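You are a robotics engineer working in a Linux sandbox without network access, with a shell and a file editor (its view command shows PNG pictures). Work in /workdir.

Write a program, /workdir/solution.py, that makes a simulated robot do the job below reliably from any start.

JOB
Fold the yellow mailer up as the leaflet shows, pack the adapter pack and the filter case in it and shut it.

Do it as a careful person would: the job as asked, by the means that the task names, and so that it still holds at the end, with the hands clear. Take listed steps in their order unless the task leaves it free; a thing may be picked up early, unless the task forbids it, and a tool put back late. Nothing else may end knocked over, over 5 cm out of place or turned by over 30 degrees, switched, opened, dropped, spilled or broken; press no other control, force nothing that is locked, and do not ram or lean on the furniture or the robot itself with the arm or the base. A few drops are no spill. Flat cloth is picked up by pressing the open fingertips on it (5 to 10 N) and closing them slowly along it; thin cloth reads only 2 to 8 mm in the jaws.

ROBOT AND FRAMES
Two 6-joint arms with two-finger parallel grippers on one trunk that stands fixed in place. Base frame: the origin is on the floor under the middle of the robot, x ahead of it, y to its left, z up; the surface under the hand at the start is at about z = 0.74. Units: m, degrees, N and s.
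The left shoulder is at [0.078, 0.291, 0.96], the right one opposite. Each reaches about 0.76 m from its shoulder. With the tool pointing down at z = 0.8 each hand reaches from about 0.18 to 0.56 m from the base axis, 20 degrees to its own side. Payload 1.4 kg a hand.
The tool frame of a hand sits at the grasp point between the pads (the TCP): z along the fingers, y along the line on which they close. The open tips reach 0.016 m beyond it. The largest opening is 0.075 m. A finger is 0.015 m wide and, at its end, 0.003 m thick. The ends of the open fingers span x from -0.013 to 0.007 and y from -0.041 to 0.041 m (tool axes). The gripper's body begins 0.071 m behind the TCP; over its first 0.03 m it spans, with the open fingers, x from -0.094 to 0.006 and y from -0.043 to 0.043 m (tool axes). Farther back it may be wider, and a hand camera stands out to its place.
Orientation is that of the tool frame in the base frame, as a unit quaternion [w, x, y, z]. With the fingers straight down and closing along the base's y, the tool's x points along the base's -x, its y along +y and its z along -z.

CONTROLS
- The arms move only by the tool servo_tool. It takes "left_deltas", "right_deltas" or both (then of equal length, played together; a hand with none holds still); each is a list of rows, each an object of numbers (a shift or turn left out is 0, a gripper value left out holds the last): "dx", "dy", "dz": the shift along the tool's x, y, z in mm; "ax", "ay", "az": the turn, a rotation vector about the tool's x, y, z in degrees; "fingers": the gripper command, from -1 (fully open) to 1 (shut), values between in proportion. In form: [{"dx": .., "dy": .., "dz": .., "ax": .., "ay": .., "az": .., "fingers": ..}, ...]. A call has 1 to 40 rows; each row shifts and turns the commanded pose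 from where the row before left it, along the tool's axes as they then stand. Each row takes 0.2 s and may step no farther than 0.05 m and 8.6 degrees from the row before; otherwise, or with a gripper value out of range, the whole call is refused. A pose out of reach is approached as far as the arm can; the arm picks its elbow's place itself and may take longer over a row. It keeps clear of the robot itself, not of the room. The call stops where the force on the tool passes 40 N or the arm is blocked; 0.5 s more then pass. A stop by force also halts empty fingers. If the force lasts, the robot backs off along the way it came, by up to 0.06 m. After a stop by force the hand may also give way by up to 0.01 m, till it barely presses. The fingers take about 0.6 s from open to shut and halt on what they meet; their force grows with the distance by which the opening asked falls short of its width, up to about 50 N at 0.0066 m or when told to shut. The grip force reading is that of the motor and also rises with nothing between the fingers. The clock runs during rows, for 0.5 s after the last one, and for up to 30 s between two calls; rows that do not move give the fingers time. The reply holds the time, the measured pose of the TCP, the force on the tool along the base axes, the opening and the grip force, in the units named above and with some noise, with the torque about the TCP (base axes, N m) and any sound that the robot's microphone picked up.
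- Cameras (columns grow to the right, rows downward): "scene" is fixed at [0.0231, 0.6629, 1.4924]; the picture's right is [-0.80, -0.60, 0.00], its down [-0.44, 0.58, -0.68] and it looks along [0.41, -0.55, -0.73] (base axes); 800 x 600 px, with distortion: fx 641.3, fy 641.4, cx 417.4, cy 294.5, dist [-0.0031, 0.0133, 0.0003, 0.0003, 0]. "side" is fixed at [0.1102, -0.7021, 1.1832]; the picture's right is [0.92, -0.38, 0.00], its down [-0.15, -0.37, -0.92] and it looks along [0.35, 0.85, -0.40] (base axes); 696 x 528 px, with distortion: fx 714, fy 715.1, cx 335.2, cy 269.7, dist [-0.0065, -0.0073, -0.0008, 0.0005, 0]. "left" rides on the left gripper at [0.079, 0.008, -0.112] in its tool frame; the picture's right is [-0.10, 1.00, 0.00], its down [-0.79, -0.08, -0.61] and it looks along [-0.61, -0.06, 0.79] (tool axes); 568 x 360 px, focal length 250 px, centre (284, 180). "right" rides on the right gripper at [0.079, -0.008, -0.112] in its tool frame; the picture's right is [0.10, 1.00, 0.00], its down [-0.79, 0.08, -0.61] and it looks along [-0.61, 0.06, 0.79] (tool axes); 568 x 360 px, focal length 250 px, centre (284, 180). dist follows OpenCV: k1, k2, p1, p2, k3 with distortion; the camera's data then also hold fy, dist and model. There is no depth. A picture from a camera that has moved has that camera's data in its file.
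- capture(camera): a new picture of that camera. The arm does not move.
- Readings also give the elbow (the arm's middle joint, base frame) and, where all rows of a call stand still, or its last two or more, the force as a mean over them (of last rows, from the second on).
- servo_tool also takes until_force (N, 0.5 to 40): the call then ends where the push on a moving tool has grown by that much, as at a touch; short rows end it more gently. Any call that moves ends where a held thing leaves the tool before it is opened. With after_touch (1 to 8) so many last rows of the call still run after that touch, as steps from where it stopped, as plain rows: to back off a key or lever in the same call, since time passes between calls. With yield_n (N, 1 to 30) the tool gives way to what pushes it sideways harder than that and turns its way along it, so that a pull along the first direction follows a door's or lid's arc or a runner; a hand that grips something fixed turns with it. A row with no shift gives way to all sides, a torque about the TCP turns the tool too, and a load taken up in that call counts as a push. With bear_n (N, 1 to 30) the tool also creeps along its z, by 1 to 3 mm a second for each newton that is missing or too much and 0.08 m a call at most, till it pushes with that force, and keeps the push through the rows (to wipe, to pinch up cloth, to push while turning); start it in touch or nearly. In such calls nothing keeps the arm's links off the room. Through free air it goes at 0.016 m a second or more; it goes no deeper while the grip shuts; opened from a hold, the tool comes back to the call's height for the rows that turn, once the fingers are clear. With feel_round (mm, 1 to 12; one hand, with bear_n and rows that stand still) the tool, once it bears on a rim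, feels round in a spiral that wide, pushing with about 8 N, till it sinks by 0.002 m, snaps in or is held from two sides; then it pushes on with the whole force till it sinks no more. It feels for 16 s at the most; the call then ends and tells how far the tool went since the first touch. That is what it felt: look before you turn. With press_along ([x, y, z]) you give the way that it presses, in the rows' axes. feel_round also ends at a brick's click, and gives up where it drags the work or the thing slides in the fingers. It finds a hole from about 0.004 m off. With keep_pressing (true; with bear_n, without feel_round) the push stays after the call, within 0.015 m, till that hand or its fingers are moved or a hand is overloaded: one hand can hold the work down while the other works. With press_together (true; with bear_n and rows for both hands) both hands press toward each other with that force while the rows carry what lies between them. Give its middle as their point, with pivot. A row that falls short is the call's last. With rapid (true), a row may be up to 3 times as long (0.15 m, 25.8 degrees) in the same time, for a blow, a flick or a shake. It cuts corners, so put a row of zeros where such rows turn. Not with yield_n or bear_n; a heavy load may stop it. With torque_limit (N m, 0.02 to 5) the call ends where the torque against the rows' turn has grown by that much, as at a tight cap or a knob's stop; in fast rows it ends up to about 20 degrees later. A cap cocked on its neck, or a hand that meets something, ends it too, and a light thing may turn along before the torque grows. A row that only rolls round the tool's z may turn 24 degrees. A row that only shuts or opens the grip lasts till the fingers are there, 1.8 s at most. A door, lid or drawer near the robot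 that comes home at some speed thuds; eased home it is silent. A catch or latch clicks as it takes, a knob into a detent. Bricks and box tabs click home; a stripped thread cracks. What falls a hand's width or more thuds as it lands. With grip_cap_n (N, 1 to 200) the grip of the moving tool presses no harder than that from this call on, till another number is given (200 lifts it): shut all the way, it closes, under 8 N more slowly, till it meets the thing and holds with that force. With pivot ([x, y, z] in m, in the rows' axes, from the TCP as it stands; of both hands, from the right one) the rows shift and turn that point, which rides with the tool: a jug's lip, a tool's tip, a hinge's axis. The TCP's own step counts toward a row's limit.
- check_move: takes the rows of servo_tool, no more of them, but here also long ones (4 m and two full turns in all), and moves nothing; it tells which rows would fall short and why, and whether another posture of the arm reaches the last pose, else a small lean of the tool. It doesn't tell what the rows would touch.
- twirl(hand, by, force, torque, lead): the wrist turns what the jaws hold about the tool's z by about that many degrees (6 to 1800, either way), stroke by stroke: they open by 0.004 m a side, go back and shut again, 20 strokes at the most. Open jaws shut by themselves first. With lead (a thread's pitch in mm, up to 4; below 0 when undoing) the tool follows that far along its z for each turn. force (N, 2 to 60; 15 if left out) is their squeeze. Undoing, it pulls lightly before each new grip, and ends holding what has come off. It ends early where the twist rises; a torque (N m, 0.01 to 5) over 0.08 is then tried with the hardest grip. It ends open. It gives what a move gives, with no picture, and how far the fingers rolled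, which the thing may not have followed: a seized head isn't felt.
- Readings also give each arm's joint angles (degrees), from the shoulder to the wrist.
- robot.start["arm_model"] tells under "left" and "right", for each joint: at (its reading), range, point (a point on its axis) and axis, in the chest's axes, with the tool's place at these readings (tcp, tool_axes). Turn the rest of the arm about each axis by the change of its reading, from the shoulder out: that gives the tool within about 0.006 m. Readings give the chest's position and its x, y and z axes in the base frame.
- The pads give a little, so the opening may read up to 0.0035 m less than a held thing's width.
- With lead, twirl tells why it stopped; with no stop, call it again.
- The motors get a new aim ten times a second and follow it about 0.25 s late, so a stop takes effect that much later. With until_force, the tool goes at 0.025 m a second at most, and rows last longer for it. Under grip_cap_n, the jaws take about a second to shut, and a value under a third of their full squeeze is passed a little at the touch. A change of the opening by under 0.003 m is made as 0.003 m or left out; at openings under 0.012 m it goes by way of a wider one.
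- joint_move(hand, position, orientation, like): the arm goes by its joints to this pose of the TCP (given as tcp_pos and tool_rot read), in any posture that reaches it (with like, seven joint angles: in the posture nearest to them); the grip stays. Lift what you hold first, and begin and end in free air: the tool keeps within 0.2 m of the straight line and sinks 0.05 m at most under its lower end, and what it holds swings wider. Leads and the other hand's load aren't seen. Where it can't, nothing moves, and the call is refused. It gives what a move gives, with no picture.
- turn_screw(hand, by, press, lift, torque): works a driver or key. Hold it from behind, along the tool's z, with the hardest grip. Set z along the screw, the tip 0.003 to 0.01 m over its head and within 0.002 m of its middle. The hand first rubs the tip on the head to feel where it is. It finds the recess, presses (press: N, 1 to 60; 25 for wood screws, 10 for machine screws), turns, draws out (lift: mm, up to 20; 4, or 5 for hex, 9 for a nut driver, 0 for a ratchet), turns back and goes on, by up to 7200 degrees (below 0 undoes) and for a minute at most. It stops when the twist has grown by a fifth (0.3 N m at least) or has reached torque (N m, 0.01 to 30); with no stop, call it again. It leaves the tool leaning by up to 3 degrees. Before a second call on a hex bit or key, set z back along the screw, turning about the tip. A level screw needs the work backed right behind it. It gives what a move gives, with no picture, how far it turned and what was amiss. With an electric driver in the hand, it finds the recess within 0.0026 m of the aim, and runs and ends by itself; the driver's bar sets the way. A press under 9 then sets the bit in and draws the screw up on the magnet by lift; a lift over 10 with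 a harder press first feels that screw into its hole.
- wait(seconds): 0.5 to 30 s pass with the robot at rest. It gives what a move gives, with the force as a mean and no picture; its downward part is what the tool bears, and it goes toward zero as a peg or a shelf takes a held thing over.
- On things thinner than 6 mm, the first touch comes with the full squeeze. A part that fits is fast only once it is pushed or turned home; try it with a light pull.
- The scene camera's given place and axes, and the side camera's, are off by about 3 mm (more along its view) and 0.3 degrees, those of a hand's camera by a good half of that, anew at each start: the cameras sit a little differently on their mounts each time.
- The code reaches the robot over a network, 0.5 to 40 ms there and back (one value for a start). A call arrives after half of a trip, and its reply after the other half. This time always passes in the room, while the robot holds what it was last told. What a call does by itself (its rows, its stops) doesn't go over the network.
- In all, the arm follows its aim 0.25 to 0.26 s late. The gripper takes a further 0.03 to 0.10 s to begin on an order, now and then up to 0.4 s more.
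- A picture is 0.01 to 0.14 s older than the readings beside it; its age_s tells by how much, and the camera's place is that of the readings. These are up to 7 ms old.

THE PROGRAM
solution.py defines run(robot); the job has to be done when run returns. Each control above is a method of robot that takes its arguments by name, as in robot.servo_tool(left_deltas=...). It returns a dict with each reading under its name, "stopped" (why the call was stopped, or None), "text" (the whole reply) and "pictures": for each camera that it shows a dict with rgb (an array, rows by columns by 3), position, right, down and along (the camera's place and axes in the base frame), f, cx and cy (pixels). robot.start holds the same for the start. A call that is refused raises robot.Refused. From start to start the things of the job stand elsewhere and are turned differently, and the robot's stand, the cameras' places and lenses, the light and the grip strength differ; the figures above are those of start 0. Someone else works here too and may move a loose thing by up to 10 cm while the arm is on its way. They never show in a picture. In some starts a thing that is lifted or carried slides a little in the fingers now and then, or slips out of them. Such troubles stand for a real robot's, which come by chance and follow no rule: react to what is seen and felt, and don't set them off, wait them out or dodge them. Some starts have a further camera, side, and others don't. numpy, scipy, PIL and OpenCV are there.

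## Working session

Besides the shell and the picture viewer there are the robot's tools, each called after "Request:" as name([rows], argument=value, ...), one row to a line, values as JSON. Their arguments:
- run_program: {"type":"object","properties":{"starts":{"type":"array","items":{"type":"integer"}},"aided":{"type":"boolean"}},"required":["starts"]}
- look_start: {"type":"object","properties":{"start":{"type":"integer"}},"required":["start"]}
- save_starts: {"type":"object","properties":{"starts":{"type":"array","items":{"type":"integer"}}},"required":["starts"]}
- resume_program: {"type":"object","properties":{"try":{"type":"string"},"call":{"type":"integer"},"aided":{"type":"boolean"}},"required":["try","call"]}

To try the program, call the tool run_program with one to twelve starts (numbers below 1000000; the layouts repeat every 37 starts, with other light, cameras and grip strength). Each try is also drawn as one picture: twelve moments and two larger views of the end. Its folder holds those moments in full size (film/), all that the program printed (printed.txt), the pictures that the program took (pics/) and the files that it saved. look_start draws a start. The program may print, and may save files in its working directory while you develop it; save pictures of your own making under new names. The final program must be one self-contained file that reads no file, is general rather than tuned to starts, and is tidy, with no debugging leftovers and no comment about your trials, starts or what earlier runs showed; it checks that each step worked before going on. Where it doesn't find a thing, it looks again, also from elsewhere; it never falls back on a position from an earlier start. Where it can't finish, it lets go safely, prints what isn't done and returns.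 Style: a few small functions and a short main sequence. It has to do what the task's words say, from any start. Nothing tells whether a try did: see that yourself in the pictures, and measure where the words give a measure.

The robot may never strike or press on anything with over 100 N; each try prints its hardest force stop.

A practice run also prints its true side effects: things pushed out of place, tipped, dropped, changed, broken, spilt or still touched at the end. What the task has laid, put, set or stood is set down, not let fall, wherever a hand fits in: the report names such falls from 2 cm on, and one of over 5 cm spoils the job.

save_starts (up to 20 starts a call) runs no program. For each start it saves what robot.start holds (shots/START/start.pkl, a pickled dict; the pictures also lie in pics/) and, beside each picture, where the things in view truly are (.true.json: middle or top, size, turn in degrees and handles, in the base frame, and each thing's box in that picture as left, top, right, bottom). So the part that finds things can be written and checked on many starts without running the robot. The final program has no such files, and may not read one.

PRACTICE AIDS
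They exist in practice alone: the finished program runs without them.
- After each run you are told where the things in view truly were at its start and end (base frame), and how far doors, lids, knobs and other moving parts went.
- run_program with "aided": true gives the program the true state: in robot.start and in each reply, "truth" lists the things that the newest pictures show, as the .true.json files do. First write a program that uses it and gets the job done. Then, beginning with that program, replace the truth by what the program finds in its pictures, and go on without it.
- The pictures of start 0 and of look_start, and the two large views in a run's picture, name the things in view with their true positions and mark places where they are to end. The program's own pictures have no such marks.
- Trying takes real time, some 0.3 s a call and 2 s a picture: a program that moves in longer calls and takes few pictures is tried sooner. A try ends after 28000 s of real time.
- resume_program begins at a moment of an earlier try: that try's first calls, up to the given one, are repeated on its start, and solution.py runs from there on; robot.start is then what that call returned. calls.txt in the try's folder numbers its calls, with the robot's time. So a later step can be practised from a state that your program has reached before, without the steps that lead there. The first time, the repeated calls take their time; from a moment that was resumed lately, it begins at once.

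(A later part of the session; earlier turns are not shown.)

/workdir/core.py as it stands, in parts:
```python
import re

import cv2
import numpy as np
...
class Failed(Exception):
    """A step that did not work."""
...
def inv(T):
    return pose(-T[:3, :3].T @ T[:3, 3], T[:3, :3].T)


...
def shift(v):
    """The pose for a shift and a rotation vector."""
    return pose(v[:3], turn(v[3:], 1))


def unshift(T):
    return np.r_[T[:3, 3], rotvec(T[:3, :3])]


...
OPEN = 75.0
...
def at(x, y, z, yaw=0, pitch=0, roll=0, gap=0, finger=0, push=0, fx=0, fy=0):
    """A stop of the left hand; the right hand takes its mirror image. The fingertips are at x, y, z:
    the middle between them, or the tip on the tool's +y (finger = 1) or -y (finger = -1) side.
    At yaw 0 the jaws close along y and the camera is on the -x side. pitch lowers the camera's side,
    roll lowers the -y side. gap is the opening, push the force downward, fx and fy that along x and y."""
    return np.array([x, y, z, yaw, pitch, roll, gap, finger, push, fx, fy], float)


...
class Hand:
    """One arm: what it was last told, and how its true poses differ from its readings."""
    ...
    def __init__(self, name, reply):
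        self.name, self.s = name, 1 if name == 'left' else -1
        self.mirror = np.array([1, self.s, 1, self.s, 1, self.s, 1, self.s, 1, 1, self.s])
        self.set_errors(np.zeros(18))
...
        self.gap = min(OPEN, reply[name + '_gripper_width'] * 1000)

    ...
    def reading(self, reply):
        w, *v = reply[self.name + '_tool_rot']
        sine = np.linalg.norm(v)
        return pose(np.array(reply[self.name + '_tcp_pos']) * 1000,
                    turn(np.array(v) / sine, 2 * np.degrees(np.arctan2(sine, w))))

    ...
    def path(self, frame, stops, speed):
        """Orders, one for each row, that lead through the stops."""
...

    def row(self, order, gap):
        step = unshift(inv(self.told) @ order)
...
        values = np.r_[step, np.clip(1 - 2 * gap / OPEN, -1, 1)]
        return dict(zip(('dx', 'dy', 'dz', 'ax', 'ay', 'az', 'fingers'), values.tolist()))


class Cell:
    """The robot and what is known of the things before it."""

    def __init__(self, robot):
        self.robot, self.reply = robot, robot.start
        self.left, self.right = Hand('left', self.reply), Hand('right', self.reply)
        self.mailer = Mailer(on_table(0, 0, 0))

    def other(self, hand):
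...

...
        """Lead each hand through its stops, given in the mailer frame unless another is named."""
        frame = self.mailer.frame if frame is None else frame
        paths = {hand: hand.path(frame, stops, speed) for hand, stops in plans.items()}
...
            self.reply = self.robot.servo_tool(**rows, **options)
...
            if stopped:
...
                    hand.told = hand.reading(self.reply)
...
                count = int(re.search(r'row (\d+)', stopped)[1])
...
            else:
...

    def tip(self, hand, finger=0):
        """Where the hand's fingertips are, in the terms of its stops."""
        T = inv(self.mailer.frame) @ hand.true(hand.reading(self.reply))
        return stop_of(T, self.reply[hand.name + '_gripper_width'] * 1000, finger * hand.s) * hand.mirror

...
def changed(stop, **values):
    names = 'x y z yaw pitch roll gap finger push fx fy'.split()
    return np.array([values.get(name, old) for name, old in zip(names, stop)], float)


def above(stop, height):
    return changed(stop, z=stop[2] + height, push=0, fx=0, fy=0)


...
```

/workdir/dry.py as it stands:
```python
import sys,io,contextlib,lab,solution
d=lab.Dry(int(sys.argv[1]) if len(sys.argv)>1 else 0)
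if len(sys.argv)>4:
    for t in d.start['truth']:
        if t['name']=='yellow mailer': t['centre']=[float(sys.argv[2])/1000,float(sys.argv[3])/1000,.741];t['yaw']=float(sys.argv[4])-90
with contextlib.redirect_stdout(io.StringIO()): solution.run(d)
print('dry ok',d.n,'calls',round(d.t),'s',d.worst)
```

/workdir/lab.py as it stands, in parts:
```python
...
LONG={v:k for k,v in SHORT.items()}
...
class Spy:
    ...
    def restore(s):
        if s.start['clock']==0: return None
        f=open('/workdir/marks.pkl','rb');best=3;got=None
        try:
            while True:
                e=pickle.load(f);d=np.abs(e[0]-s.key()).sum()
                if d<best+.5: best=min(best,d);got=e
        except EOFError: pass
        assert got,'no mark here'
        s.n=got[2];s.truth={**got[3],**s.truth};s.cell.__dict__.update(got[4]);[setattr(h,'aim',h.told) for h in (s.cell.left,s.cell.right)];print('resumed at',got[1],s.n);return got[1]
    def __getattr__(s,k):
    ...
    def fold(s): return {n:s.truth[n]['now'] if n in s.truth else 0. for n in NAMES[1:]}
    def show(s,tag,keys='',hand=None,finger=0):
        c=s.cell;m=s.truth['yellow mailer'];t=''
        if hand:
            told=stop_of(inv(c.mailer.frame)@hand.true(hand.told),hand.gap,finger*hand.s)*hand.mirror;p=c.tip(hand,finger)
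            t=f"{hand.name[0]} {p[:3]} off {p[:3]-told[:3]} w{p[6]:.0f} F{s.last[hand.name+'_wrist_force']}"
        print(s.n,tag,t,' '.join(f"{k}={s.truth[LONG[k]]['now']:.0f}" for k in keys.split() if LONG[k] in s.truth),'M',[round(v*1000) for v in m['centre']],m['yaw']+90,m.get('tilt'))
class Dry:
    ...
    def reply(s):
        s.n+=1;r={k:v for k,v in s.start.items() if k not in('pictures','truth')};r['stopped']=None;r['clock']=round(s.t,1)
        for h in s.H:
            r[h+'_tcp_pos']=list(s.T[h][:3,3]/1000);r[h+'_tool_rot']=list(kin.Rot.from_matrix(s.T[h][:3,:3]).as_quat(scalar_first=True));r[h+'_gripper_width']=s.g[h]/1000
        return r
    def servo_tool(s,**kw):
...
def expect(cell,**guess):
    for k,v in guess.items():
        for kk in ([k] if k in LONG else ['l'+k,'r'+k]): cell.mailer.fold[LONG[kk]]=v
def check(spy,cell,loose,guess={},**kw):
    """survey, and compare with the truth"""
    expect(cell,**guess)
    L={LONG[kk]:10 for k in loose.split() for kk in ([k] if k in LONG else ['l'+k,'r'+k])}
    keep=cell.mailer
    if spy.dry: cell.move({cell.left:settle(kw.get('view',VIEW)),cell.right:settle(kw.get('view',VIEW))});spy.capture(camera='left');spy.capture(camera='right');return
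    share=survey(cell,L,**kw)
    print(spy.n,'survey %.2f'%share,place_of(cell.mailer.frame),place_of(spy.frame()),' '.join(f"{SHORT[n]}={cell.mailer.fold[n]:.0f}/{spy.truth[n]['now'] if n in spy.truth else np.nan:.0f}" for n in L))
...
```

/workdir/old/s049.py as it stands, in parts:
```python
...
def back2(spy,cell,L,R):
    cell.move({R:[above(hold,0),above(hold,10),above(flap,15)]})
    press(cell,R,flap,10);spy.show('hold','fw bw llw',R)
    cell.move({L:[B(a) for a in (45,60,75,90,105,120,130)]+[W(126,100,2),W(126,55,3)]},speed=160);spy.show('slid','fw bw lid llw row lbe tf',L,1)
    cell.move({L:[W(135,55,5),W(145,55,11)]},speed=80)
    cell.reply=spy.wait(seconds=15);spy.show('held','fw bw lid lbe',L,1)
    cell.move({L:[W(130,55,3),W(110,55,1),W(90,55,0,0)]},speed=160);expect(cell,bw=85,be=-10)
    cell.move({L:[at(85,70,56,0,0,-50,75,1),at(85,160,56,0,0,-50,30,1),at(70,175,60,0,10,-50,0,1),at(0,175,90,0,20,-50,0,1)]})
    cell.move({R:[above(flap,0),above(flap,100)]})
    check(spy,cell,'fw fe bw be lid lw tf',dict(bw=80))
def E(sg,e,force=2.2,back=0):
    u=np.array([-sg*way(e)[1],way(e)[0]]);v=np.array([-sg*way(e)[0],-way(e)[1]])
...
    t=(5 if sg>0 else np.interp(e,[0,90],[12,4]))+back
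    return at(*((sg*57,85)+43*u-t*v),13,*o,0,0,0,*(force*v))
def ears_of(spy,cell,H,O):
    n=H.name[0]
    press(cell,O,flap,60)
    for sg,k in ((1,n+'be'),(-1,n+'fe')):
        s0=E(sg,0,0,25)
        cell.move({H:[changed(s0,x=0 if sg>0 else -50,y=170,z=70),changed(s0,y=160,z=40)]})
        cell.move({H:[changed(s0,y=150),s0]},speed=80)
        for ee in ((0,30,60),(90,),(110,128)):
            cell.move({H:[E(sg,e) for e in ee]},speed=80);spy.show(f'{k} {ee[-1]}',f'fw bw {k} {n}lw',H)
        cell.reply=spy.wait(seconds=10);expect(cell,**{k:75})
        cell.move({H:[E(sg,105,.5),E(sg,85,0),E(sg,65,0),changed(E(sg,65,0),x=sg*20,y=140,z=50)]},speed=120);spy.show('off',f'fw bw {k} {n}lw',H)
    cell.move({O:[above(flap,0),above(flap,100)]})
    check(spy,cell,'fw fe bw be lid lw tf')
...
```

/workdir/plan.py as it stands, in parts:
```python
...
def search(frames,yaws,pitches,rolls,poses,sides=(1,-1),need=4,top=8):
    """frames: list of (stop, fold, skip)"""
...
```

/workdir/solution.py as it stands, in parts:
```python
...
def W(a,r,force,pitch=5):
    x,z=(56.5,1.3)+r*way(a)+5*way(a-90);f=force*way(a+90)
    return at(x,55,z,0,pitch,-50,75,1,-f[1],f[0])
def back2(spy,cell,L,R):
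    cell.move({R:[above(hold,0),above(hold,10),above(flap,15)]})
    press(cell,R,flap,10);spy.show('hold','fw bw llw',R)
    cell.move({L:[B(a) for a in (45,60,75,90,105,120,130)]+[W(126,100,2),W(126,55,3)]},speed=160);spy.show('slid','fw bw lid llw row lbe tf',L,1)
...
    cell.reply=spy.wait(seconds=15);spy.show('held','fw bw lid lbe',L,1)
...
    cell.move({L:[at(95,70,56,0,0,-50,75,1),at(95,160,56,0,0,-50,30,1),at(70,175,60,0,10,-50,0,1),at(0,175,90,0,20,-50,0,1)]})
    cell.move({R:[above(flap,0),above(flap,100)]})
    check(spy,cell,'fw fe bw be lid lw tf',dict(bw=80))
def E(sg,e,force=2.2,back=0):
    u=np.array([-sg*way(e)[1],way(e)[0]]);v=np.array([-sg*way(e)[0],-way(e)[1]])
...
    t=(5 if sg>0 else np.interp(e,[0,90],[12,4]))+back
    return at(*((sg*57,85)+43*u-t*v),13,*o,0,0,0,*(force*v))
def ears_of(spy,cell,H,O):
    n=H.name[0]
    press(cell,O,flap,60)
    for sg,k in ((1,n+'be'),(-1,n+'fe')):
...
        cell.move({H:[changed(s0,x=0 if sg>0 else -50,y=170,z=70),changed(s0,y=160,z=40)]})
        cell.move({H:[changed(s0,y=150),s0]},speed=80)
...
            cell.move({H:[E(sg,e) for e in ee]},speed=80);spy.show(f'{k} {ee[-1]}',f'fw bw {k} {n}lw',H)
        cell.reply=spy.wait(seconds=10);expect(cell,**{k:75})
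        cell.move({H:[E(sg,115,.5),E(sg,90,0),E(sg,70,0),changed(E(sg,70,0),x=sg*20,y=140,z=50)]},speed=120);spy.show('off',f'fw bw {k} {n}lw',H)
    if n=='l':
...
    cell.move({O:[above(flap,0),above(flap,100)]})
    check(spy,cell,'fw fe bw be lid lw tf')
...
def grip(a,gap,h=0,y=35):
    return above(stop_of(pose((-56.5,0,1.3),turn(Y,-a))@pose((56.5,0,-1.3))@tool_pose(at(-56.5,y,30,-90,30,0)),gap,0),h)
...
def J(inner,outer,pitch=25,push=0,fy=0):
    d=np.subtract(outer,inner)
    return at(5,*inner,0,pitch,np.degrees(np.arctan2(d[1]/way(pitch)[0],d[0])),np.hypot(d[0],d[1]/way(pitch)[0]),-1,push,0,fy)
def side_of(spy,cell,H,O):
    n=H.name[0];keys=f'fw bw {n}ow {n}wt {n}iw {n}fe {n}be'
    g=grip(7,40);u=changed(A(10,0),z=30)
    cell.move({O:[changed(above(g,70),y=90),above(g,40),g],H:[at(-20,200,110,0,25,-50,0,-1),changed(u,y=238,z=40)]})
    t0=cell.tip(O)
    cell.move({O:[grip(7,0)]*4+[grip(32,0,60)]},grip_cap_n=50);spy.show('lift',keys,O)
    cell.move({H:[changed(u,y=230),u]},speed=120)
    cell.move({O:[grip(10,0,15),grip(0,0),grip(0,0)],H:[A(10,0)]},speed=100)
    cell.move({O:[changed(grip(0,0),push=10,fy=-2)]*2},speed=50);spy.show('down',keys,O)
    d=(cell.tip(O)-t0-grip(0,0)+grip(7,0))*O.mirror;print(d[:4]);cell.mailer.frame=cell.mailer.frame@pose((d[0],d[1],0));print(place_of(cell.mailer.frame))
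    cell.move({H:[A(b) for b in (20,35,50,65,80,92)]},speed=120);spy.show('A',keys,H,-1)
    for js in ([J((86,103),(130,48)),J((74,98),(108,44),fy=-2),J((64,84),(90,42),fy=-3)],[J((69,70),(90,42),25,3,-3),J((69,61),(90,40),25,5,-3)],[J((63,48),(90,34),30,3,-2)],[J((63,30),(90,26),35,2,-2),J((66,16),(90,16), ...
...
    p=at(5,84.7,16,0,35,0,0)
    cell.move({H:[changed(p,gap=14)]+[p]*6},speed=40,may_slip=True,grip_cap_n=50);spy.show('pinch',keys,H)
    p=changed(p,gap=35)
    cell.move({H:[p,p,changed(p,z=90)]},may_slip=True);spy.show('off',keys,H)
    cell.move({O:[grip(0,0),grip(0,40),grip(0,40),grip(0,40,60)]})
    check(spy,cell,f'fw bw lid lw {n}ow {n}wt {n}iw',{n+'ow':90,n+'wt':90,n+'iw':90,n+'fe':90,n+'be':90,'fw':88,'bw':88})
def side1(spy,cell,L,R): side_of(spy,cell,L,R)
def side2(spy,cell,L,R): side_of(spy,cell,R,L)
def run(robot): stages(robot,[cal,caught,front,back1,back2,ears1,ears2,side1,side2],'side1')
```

```bash
cd /workdir; python - <<'E'
s=open('core.py').read()
i=s.index('    def row(self, order, gap):');j=s.index('class Cell:')
s=s[:i]+'''    def row(self, order, gap):
        step = unshift(inv(self.told) @ order)
        step /= max(1, np.linalg.norm(step[:3]) / 49.5, np.linalg.norm(step[3:]) / 8.55)
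        self.told, self.aim, self.gap = self.told @ shift(step), order, gap
        values = np.r_[step, np.clip(1 - 2 * gap / OPEN, -1, 1)]
        return dict(zip(('dx', 'dy', 'dz', 'ax', 'ay', 'az', 'fingers'), values.tolist()))


'''+s[j:]
s=s.replace("        self.told = self.reading(reply)\n        self.gap","        self.told = self.aim = self.reading(reply)\n        self.gap")
i=s.index('    def move(self, plans');j=s.index('    def tip(self')
s=s[:i]+'''    def move(self, plans, speed=240, frame=None, may_slip=False, **options):
        """Lead each hand through its stops, given in the mailer frame unless another is named."""
        frame = self.mailer.frame if frame is None else frame
        paths = {hand: hand.path(frame, stops, speed) for hand, stops in plans.items()}
        while any(paths.values()):
            count = min(40, max(map(len, paths.values())))
            rows = {hand.name + '_deltas': [hand.row(*(path[i] if i < len(path) else (hand.aim, hand.gap)))
                                            for i in range(count)] for hand, path in paths.items()}
            self.reply = self.robot.servo_tool(**rows, **options)
            stopped = self.reply['stopped']
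            if stopped:
                for hand in (self.left, self.right):
                    hand.told = hand.reading(self.reply)
                if not (may_slip and 'left the tool' in stopped):
                    raise Failed(f'the arm stopped: {stopped}')
                count = int(re.search(r'row (\\d+)', stopped)[1])
                paths = {hand: paths.get(hand, [])[count:] + [(hand.aim, hand.gap)] for hand in (self.left, self.right)}
            else:
                paths = {hand: path[count:] for hand, path in paths.items()}

'''+s[j:]
s='import re\n\n'+s
open('core.py','w').write(s)
s=open('lab.py').read()
s=s.replace("[setattr(h,'mirror',Hand(h.name,s.start).mirror) for h in (s.cell.left,s.cell.right)]","[setattr(h,'aim',h.told) for h in (s.cell.left,s.cell.right)]")
open('lab.py','w').write(s)
s=open('solution.py').read()
s=s.replace("cell.move({L:[W(135,55,5),W(145,55,11)]},speed=80)","cell.move({L:[W(135,55,5),W(145,55,11),W(154,55,13)]},speed=80)")
s=s.replace("cell.move({L:[W(130,55,3),W(110,55,1),W(90,55,0,0)]},speed=160);expect(cell,bw=85,be=-10)","cell.move({L:[W(145,55,8),W(130,55,3),W(110,55,1),W(90,55,0,0)]},speed=160);expect(cell,bw=90,be=-25)")
s=s.replace("at(85,70,56,0,0,-50,75,1),at(85,160,56,0,0,-50,30,1),at(70,175,60,0,10,-50,0,1)","at(95,70,56,0,0,-50,75,1),at(95,160,56,0,0,-50,30,1),at(70,175,60,0,10,-50,0,1)")
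s=s.replace("o=(np.interp(e,[0,90],[5,15]),5,-58) if sg>0 else (np.interp(e,[0,45,110],[-22,-15,15]),18,-58)","o=(np.interp(e,[0,90,142],[5,15,35]),np.interp(e,[90,142],[5,0]),-58) if sg>0 else (np.interp(e,[0,45,110],[-22,-15,15]),np.interp(e,[110,142],[18,10]),-58)")
s=s.replace("s0=E(sg,0,0,25)","e0=cell.mailer.fold[LONG[k]];s0=E(sg,e0,0,18)")
s=s.replace("for ee in ((0,30,60),(90,),(110,128)):","for ee in ((e0,10,35,60,90,115,140),):")
s=s.replace("[E(sg,105,.5),E(sg,85,0),E(sg,65,0),changed(E(sg,65,0),x=sg*20,y=140,z=50)]","[E(sg,115,.5),E(sg,90,0),E(sg,70,0),changed(E(sg,70,0),x=sg*20,y=140,z=50)]")
s=s.replace("""    cell.move({O:[above(flap,0),above(flap,100)]})
    check(spy,cell,'fw fe bw be lid lw tf')
def ears1(spy,cell,L,R): ears_of(spy,cell,L,R)
def ears2(spy,cell,L,R): ears_of(spy,cell,R,L)
""","""    if n=='l':
        w=lambda x,y,fx=0: at(x,y,48,0,0,-55,0,0,0,fx)
        cell.move({H:[w(20,165),w(90,165),w(90,65)]})
        cell.move({H:[w(70,65),w(59,65,-1),w(59,65,-1),w(59,65,-1)]},speed=60);spy.show('upright','fw bw lid',H)
        cell.move({H:[w(90,65),w(90,165),at(0,175,90,0,20,-50)]})
    cell.move({O:[above(flap,0),above(flap,100)]})
    check(spy,cell,'fw fe bw be lid lw tf')
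def ears1(spy,cell,L,R): ears_of(spy,cell,R,L)
def ears2(spy,cell,L,R): ears_of(spy,cell,L,R)
""")
s=s.replace("cell.move({H:js},speed=60)","cell.move({H:js},speed=60,may_slip=True)").replace("speed=40,grip_cap_n=50)","speed=40,may_slip=True,grip_cap_n=50)").replace("cell.move({H:[p,p,changed(p,z=90)]})","cell.move({H:[p,p,changed(p,z=90)]},may_slip=True)")
s=s.replace("J((67,48),(90,34),30,4,-2)],[J((67,30),(90,26),35,3,-2),J((69,16),(90,16),35,1,-1)]","J((63,48),(90,34),30,3,-2)],[J((63,30),(90,26),35,2,-2),J((66,16),(90,16),35,1,-1)]")
open('solution.py','w').write(s)
E
CARD="back2 ears_of" python dry.py 0
```

```text
dry ok 94 calls 225 s [22.9 24.6 28.9  2.7 15.1]!! 1 cal 6 grip,arm,shelf,limL,limR [  inf 139.8 172.    2.7  15.1] rows [0 0 0 0 0] [19. 16. 92. 72. 90. 19.]
  card 32 back2 54 r:fw=2@0 r:rfe=-0@0 r:row=-4@0 r:table=-3@0 / 6
  card 40 back2 61 r:riw=-5@0 r:table=-4@0 / 4
  card 47 ears_of 74 r:rbe=3@4 / 4
  card 48 ears_of 76 r:rbe=-5@0 / 13
  card 50 ears_of 78 r:rbe=-27@0 / 7
  card 52 ears_of 74 r:rfe=1@3 / 3
  card 53 ears_of 76 r:rfe=-6@0 / 12
  card 55 ears_of 78 r:rfe=-15@0 / 7
  card 63 ears_of 74 l:lbe=3@4 / 4
  card 64 ears_of 76 l:lbe=-5@0 / 13
  card 66 ears_of 78 l:lbe=-26@0 / 7
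  card 68 ears_of 74 l:lfe=1@3 / 3
  card 69 ears_of 76 l:lfe=-6@0 / 12
  card 71 ears_of 78 l:lfe=-14@0 / 7
  card 73 ears_of 82 l:llw=-26@3 l:bw=-10@4 l:lid=-8@2 l:lbe=-13@3 / 5
  card 75 ears_of 84 r:riw=-5@0 r:table=-4@0 / 4
```

Request:
resume_program(try="runs/047_start0", call=53, aided=true)

```text
start 0: the program ran to its end; ended at 272 s after 64 calls; force stops 0; side effects: none; picture: runs/053_start0/film.png
truly, at the start (base frame, m): yellow mailer middle [0.395, 0.176, 0.741], turned -80.0 degrees; adapter pack middle [0.385, -0.105, 0.753], turned -3.0 degrees; yellow mailer inside top [0.399, 0.177, 0.743], turned -80.0 degrees; filter case middle [0.379, -0.195, 0.752], turned -3.0 degrees; goods tray middle [0.382, -0.15, 0.746], turned -3.0 degrees; yellow mailer right inner wall middle [0.427, -0.007, 0.741], turned to 0.0 degrees (shut 90.0, open 0.0); yellow mailer right front ear middle [0.33, 0.053, 0.741], turned to -0.0 degrees (shut 90.0, open 0.0); yellow mailer right wall top middle [0.422, 0.026, 0.741], turned to 0.0 degrees (shut 90.0, open 0.0); yellow mailer right outer wall middle [0.416, 0.059, 0.741], turned to -0.0 degrees (shut 90.0, open 0.0); yellow mailer front wall middle [0.309, 0.161, 0.741], turned to 0.0 degrees (shut 90.0, open 0.0); yellow mailer left front ear middle [0.291, 0.269, 0.741], turned to -0.0 degrees (shut 90.0, open 0.0); yellow mailer left outer wall middle [0.374, 0.293, 0.741], turned to -0.0 degrees (shut 90.0, open 0.0); yellow mailer right back ear middle [0.498, 0.083, 0.741], turned to 0.0 degrees (shut 90.0, open 0.0); yellow mailer back wall middle [0.481, 0.191, 0.741], turned to -0.0 degrees (shut 90.0, open 0.0); yellow mailer left wall top middle [0.368, 0.327, 0.741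], turned to 0.0 degrees (shut 90.0, open 0.0); yellow mailer left inner wall middle [0.362, 0.359, 0.741], turned to 0.0 degrees (shut 90.0, open 0.0)
truly, at the end (base frame, m): yellow mailer middle [0.394, 0.171, 0.741], turned -80.0 degrees; adapter pack middle [0.384, -0.106, 0.753], turned -3.0 degrees; yellow mailer inside top [0.398, 0.171, 0.743], turned -80.0 degrees; filter case middle [0.379, -0.196, 0.752], turned -3.0 degrees; yellow mailer left inner wall middle [0.377, 0.265, 0.804], turned to 59.6 degrees (shut 90.0, open 0.0); yellow mailer left wall top middle [0.372, 0.294, 0.792], turned to 53.4 degrees (shut 90.0, open 0.0); yellow mailer right front ear middle [0.375, 0.08, 0.773], turned to 87.0 degrees (shut 90.0, open 0.0); yellow mailer left front ear middle [0.345, 0.25, 0.773], turned to 85.3 degrees (shut 90.0, open 0.0); yellow mailer right lid wing middle [0.476, 0.084, 0.858], turned to 0.1 degrees (shut 90.0, open 0.0); yellow mailer left lid wing middle [0.442, 0.28, 0.858], turned to -1.5 degrees (shut 90.0, open 0.0); yellow mailer left outer wall middle [0.375, 0.277, 0.765], turned to 51.0 degrees (shut 90.0, open 0.0); yellow mailer right back ear middle [0.442, 0.091, 0.772], turned to 85.0 degrees (shut 90.0, open 0.0); yellow mailer right wall top middle [0.42, 0.02, 0.742], turned to 1.2 degrees (shut 90.0, open 0.0); yellow mailer right outer wall middle [0.414, 0.053, 0.742], turned to 0.7 degrees (shut 90.0, open 0.0); yellow mailer left back ear middle [0.412, 0.262, 0.772], turned to 85.8 degrees (shut 90.0, open 0.0); yellow mailer right inner wall middle [0.426, -0.013, 0.744], turned to 1.3 degrees (shut 90.0, open 0.0)
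truly, parts that move: yellow mailer right inner wall turns from 90 (shut) to 0 (open) degrees: 0 at the start, 0 to 1.3 on the way, 1.3 at the end; yellow mailer right front ear turns from 90 (shut) to 0 (open) degrees: -0 at the start, -13.6 to 146.5 on the way, 87 at the end; yellow mailer right wall top turns from 90 (shut) to 0 (open) degrees: 0 at the start, -0.5 to 1.9 on the way, 1.2 at the end; yellow mailer right outer wall turns from 90 (shut) to 0 (open) degrees: -0 at the start, -0.4 to 4.2 on the way, 0.7 at the end; yellow mailer front wall turns from 90 (shut) to 0 (open) degrees: 0 at the start, 0 to 90.8 on the way, 84.8 at the end; yellow mailer left front ear turns from 90 (shut) to 0 (open) degrees: -0 at the start, -11 to 143.5 on the way, 85.3 at the end; yellow mailer left outer wall turns from 90 (shut) to 0 (open) degrees: -0 at the start, -0 to 90.4 on the way, 51 at the end; yellow mailer right back ear turns from 90 (shut) to 0 (open) degrees: 0 at the start, -57.5 to 143.2 on the way, 85 at the end
1 lfe=-4/-6 rfe=80/87 bw=86/86 lbe=-32/-30 rbe=84/85 lid=-1/-0 llw=0/0 rlw=-1/0 tf=-1/-1
MARK ears1 call 81 t=187.1
86 lbe 140 l [27.5 54.5 14.9] off [-1.5 -0.7 -0. ] w0 F[0.0, 1.6, 0.8] fw=81 bw=85 lbe=145 llw=0 M [395, 178, 742] 11.0 0
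88 off l [ 19.3 139.9  49.2] off [-0.7 -0.1 -0.8] w0 F[-0.5, -1.3, -2.1] fw=81 bw=85 lbe=86 llw=0 M [395, 178, 742] 11.0 0
91 lfe 140 l [-28.2  54.5  13.7] off [3.6 1.9 0.1] w0 F[0.4, 1.7, 0.9] fw=82 bw=85 lfe=142 llw=0 M [395, 178, 742] 11.0 0
93 off l [-20.4 140.2  49.8] off [-0.4  0.2 -0.2] w0 F[0.4, -0.3, -2.2] fw=82 bw=85 lfe=85 llw=0 M [395, 178, 742] 11.0 0
95 upright l [59.7 64.2 47. ] off [ 3.  -0.7 -0.9] w0 F[4.5, 1.0, -1.2] fw=82 bw=92 lid=-0 M [395, 178, 742] 11.0 0
100 survey 0.47 [396.6 173.2  10.4] [395. 179.  11.] fw=81/82 lfe=79/85 rfe=84/87 bw=93/92 lbe=85/86 rbe=84/85 lid=-2/-0 llw=1/0 rlw=-0/0 tf=-1/-1
MARK ears2 call 100 t=241.5
102 lift r [-74.8  36.8  81.9] off [-3.1  1.8 -3.7] w2 F[3.0, 4.7, -2.0] fw=59 bw=90 low=0 lwt=-0 liw=0 lfe=85 lbe=86 M [390, 175, 795] 11.0 1
105 down r [-61.2  42.4  27.5] off [3.3 0.1 8. ] w2 F[2.6, -2.3, 14.5] fw=91 bw=90 low=9 lwt=8 liw=7 lfe=85 lbe=86 M [394, 169, 742] 10.0 0
[-4.  -8.5 -3.7 -1.2]
[394.2 164.1  10.4]
106 A l [  4.4  87.8 100.8] off [-0.   1.1 -1.3] w0 F[4.3, 4.0, -0.9] fw=91 bw=89 low=88 lwt=7 liw=6 lfe=89 lbe=89 M [394, 169, 742] 10.0 0
107 J[64. 84.] l [ 6.2 63.8 87.2] off [2.5 1.6 1.4] w54 F[1.6, 5.1, 3.5] fw=91 bw=89 low=90 lwt=40 liw=12 lfe=90 lbe=90 M [394, 169, 741] 10.0 0
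108 J[69. 61.] l [ 5.4 66.  63.6] off [ 3.9 -3.9  7.1] w37 F[4.2, 1.8, 0.2] fw=91 bw=86 low=90 lwt=89 liw=10 lfe=90 lbe=90 M [394, 169, 741] 10.0 0
109 J[63. 48.] l [ 9.  63.7 48.8] off [8.2 1.1 2.9] w30 F[0.9, 5.5, 7.6] fw=91 bw=86 low=90 lwt=99 liw=34 lfe=90 lbe=90 M [394, 169, 741] 10.0 0
  !STOP 110 stopped in row 5 (left hand): the held thing left the tool; the commanded pose is now the measured one
111 J[66. 16.] l [13.5 66.  21.3] off [9.4 1.8 5.7] w24 F[1.5, 1.4, 3.9] fw=91 bw=86 low=90 lwt=93 liw=69 lfe=90 lbe=90 M [394, 170, 741] 10.0 0
112 pinch l [13.7 85.2 21.3] off [8.7 0.5 5.3] w9 F[-1.5, 3.0, 5.5] fw=91 bw=86 low=90 lwt=69 liw=111 lfe=90 lbe=90 M [394, 170, 741] 10.0 0
113 off l [ 3.2 83.5 88. ] off [-1.8 -1.2 -2. ] w35 F[0.0, -0.6, -2.7] fw=91 bw=86 low=51 lwt=54 liw=60 lfe=87 lbe=86 M [394, 170, 742] 10.0 0
117 survey 0.36 [395.1 164.7   9.5] [394. 171.  10.] fw=84/85 bw=86/86 lid=-2/-1 llw=-2/-2 rlw=0/0 low=99/51 lwt=89/53 liw=90/60
MARK side1 call 117 t=271.5
```

```bash
cd /workdir; python - <<'E'
s=open('solution.py').read()
i=s.index("    for js in (");j=s.index("def side1")
s=s[:i]+'''    for js in ([J((86,103),(130,48)),J((74,98),(108,44),fy=-2),J((64,84),(90,42),fy=-3)],[J((69,70),(90,42),25,3,-3),J((69,61),(90,40),25,5,-3)],[J((63,48),(90,38),30,3,-2),J((62,38),(90,38),35,2,-1)]):
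        cell.move({H:js},speed=60,may_slip=True);spy.show(f'J{js[-1][1:3]}',keys,H,-1)
def click_of(spy,cell,H,O):
    n=H.name[0];keys=f'fw bw {n}ow {n}wt {n}iw {n}fe {n}be'
    P=lambda z,gap,push,roll=0: at(5,90,z,0,35,roll,gap,1,push)
    def go(tag,stops,**kw): cell.move({H:stops},speed=25,may_slip=True,**kw);spy.show(tag,keys,H,1);print('   grip',cell.reply[H.name+'_gripper_force'])
    go('a',[P(32,20,3)])
    go('b',[P(26,15,3)])
    go('c',[P(16,5,4)],grip_cap_n=3)
    go('d',[P(12,5,10)]*2,grip_cap_n=8)
    go('e',[P(12,5,25)]*2,grip_cap_n=15)
    go('f',[P(16,22,0),P(16,22,0)])
def click1(spy,cell,L,R): click_of(spy,cell,L,R)
'''+s[j:]
s=s.replace("side1,side2],'side1')","side1,click1])")
open('solution.py','w').write(s)
E
python dry.py 0; python - <<'E'
import cv2
im=cv2.imread('/workdir/v/top0.png');print(im.shape)
E
```

```text
dry ok 93 calls 226 s [14.2 26.  18.7  2.7 15.1]
(1252, 2035, 3)!! 1 cal 6 grip,arm,shelf,limL,limR [  inf 139.8 172.    2.7  15.1] rows [0 0 0 0 0] [19. 16. 92. 72. 90. 19.]
```

Request:
resume_program(try="runs/053_start0", call=100, aided=true)

```text
start 0: the program ran to its end; ended at 269 s after 15 calls; force stops 0; side effects: mailer front is still touched; mailer left side is still touched; mailer left inner is still touched; picture: runs/054_start0/film.png
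truly, at the start (base frame, m): yellow mailer middle [0.395, 0.176, 0.741], turned -80.0 degrees; adapter pack middle [0.385, -0.105, 0.753], turned -3.0 degrees; yellow mailer inside top [0.399, 0.177, 0.743], turned -80.0 degrees; filter case middle [0.379, -0.195, 0.752], turned -3.0 degrees; goods tray middle [0.382, -0.15, 0.746], turned -3.0 degrees; yellow mailer right inner wall middle [0.427, -0.007, 0.741], turned to 0.0 degrees (shut 90.0, open 0.0); yellow mailer right front ear middle [0.33, 0.053, 0.741], turned to -0.0 degrees (shut 90.0, open 0.0); yellow mailer right wall top middle [0.422, 0.026, 0.741], turned to 0.0 degrees (shut 90.0, open 0.0); yellow mailer right outer wall middle [0.416, 0.059, 0.741], turned to -0.0 degrees (shut 90.0, open 0.0); yellow mailer front wall middle [0.309, 0.161, 0.741], turned to 0.0 degrees (shut 90.0, open 0.0); yellow mailer left front ear middle [0.291, 0.269, 0.741], turned to -0.0 degrees (shut 90.0, open 0.0); yellow mailer left outer wall middle [0.374, 0.293, 0.741], turned to -0.0 degrees (shut 90.0, open 0.0); yellow mailer right back ear middle [0.498, 0.083, 0.741], turned to 0.0 degrees (shut 90.0, open 0.0); yellow mailer back wall middle [0.481, 0.191, 0.741], turned to -0.0 degrees (shut 90.0, open 0.0); yellow mailer left wall top middle [0.368, 0.327, 0.741], turned to 0.0 degrees (shut 90.0, open 0.0); yellow mailer left inner wall middle [0.362, 0.359, 0.741], turned to 0.0 degrees (shut 90.0, open 0.0)
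truly, at the end (base frame, m): yellow mailer middle [0.395, 0.169, 0.741], turned -81.0 degrees; adapter pack middle [0.385, -0.105, 0.753], turned -3.0 degrees; yellow mailer inside top [0.399, 0.169, 0.743], turned -81.0 degrees; filter case middle [0.379, -0.195, 0.752], turned -3.0 degrees; yellow mailer left inner wall middle [0.384, 0.24, 0.774], turned to 64.1 degrees (shut 90.0, open 0.0); yellow mailer left outer wall middle [0.381, 0.256, 0.772], turned to 89.1 degrees (shut 90.0, open 0.0); yellow mailer left wall top middle [0.382, 0.253, 0.802], turned to 97.0 degrees (shut 90.0, open 0.0); yellow mailer left back ear middle [0.415, 0.258, 0.772], turned to 89.4 degrees (shut 90.0, open 0.0); yellow mailer left front ear middle [0.351, 0.248, 0.77], turned to 89.5 degrees (shut 90.0, open 0.0); yellow mailer front wall middle [0.34, 0.16, 0.772], turned to 90.7 degrees (shut 90.0, open 0.0); yellow mailer right front ear middle [0.378, 0.079, 0.77], turned to 87.0 degrees (shut 90.0, open 0.0); yellow mailer back wall middle [0.453, 0.178, 0.772], turned to 86.0 degrees (shut 90.0, open 0.0); yellow mailer right back ear middle [0.442, 0.088, 0.772], turned to 85.0 degrees (shut 90.0, open 0.0); yellow mailer right outer wall middle [0.414, 0.051, 0.744], turned to 4.3 degrees (shut 90.0, open 0.0); yellow mailer left lid wing middle [0.443, 0.277, 0.858], turned to 3.6 degrees (shut 90.0, open 0.0); yellow mailer right wall top middle [0.419, 0.018, 0.746], turned to 1.9 degrees (shut 90.0, open 0.0)
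truly, parts that move: yellow mailer right inner wall turns from 90 (shut) to 0 (open) degrees: 0 at the start, 0 to 0.6 on the way, 0.3 at the end; yellow mailer right front ear turns from 90 (shut) to 0 (open) degrees: -0 at the start, -13.6 to 146.5 on the way, 87 at the end; yellow mailer right wall top turns from 90 (shut) to 0 (open) degrees: 0 at the start, -0.5 to 1.9 on the way, 1.9 at the end; yellow mailer right outer wall turns from 90 (shut) to 0 (open) degrees: -0 at the start, -0.4 to 4.3 on the way, 4.3 at the end; yellow mailer front wall turns from 90 (shut) to 0 (open) degrees: 0 at the start, 0 to 91 on the way, 90.7 at the end; yellow mailer left front ear turns from 90 (shut) to 0 (open) degrees: -0 at the start, -11 to 143.5 on the way, 89.5 at the end; yellow mailer left outer wall turns from 90 (shut) to 0 (open) degrees: -0 at the start, -0 to 90.4 on the way, 89.1 at the end; yellow mailer right back ear turns from 90 (shut) to 0 (open) degrees: 0 at the start, -57.5 to 143.2 on the way, 85 at the end
resumed at ears2 100
102 lift r [-75.   36.9  81.3] off [-3.3  1.9 -4.3] w2 F[3.7, 5.4, -3.6] fw=59 bw=90 low=1 lwt=-0 liw=0 lfe=85 lbe=86 M [390, 175, 795] 11.0 1
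105 down r [-61.5  43.1  27.3] off [3.  0.8 7.7] w2 F[2.6, -3.2, 14.4] fw=91 bw=90 low=9 lwt=8 liw=8 lfe=85 lbe=86 M [393, 169, 742] 10.0 0
[-4.7 -8.4 -3.6 -1.6]
[393.5 164.   10.4]
106 A l [  4.7  88.  100.3] off [ 0.3  1.3 -1.8] w0 F[3.3, 2.4, -1.2] fw=91 bw=90 low=88 lwt=6 liw=5 lfe=89 lbe=89 M [393, 169, 742] 10.0 0
107 J[64. 84.] l [ 5.7 62.5 88.5] off [2.  0.3 2.6] w57 F[3.8, 3.5, -0.2] fw=91 bw=89 low=90 lwt=39 liw=12 lfe=90 lbe=90 M [393, 169, 741] 10.0 0
108 J[69. 61.] l [ 5.2 65.5 64. ] off [ 3.7 -4.5  7.4] w37 F[2.7, 2.2, 0.0] fw=91 bw=86 low=90 lwt=87 liw=10 lfe=90 lbe=90 M [393, 169, 741] 10.0 0
109 J[62. 38.] l [ 8.3 61.5 39. ] off [6.  0.5 2.6] w27 F[-0.9, 1.2, 3.3] fw=90 bw=86 low=90 lwt=98 liw=47 lfe=90 lbe=90 M [396, 168, 741] 8.0 0
MARK side1 call 109 t=259.4
110 a l [ 8.6 89.9 34.2] off [ 8.8 -1.7  5.3] w20 F[-4.7, -0.2, 13.8] fw=90 bw=86 low=90 lwt=98 liw=61 lfe=90 lbe=90 M [396, 168, 741] 8.0 0
   grip 7.6
111 b l [10.3 90.  30.5] off [10.6 -1.5  7.5] w21 F[-9.0, 0.8, 21.1] fw=90 bw=86 low=90 lwt=98 liw=61 lfe=90 lbe=90 M [396, 168, 741] 8.0 0
   grip 12.2
112 c l [14.2 90.7 21.2] off [16.3 -1.5  9.1] w24 F[-2.7, -2.4, 13.3] fw=90 bw=86 low=90 lwt=98 liw=61 lfe=90 lbe=90 M [396, 168, 741] 8.0 0
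   grip 6.2
113 d l [14.5 90.6 16.5] off [27.4 -4.9 14. ] w25 F[-5.3, -2.7, 20.2] fw=90 bw=86 low=90 lwt=98 liw=61 lfe=90 lbe=90 M [396, 168, 741] 8.0 0
   grip 10.0
114 e l [ 9.4 92.1 13.4] off [ 50.  -12.1  22.8] w25 F[-0.6, 0.5, 19.1] fw=90 bw=86 low=89 lwt=98 liw=62 lfe=90 lbe=89 M [396, 168, 741] 8.0 0
   grip 12.3
115 f l [13.2 89.1 18.9] off [ 8.2 -0.9  2.9] w25 F[-1.0, 1.4, 3.6] fw=91 bw=86 low=89 lwt=97 liw=64 lfe=90 lbe=89 M [395, 169, 741] 9.0 0
   grip 12.6
MARK click1 call 115 t=269.3
```

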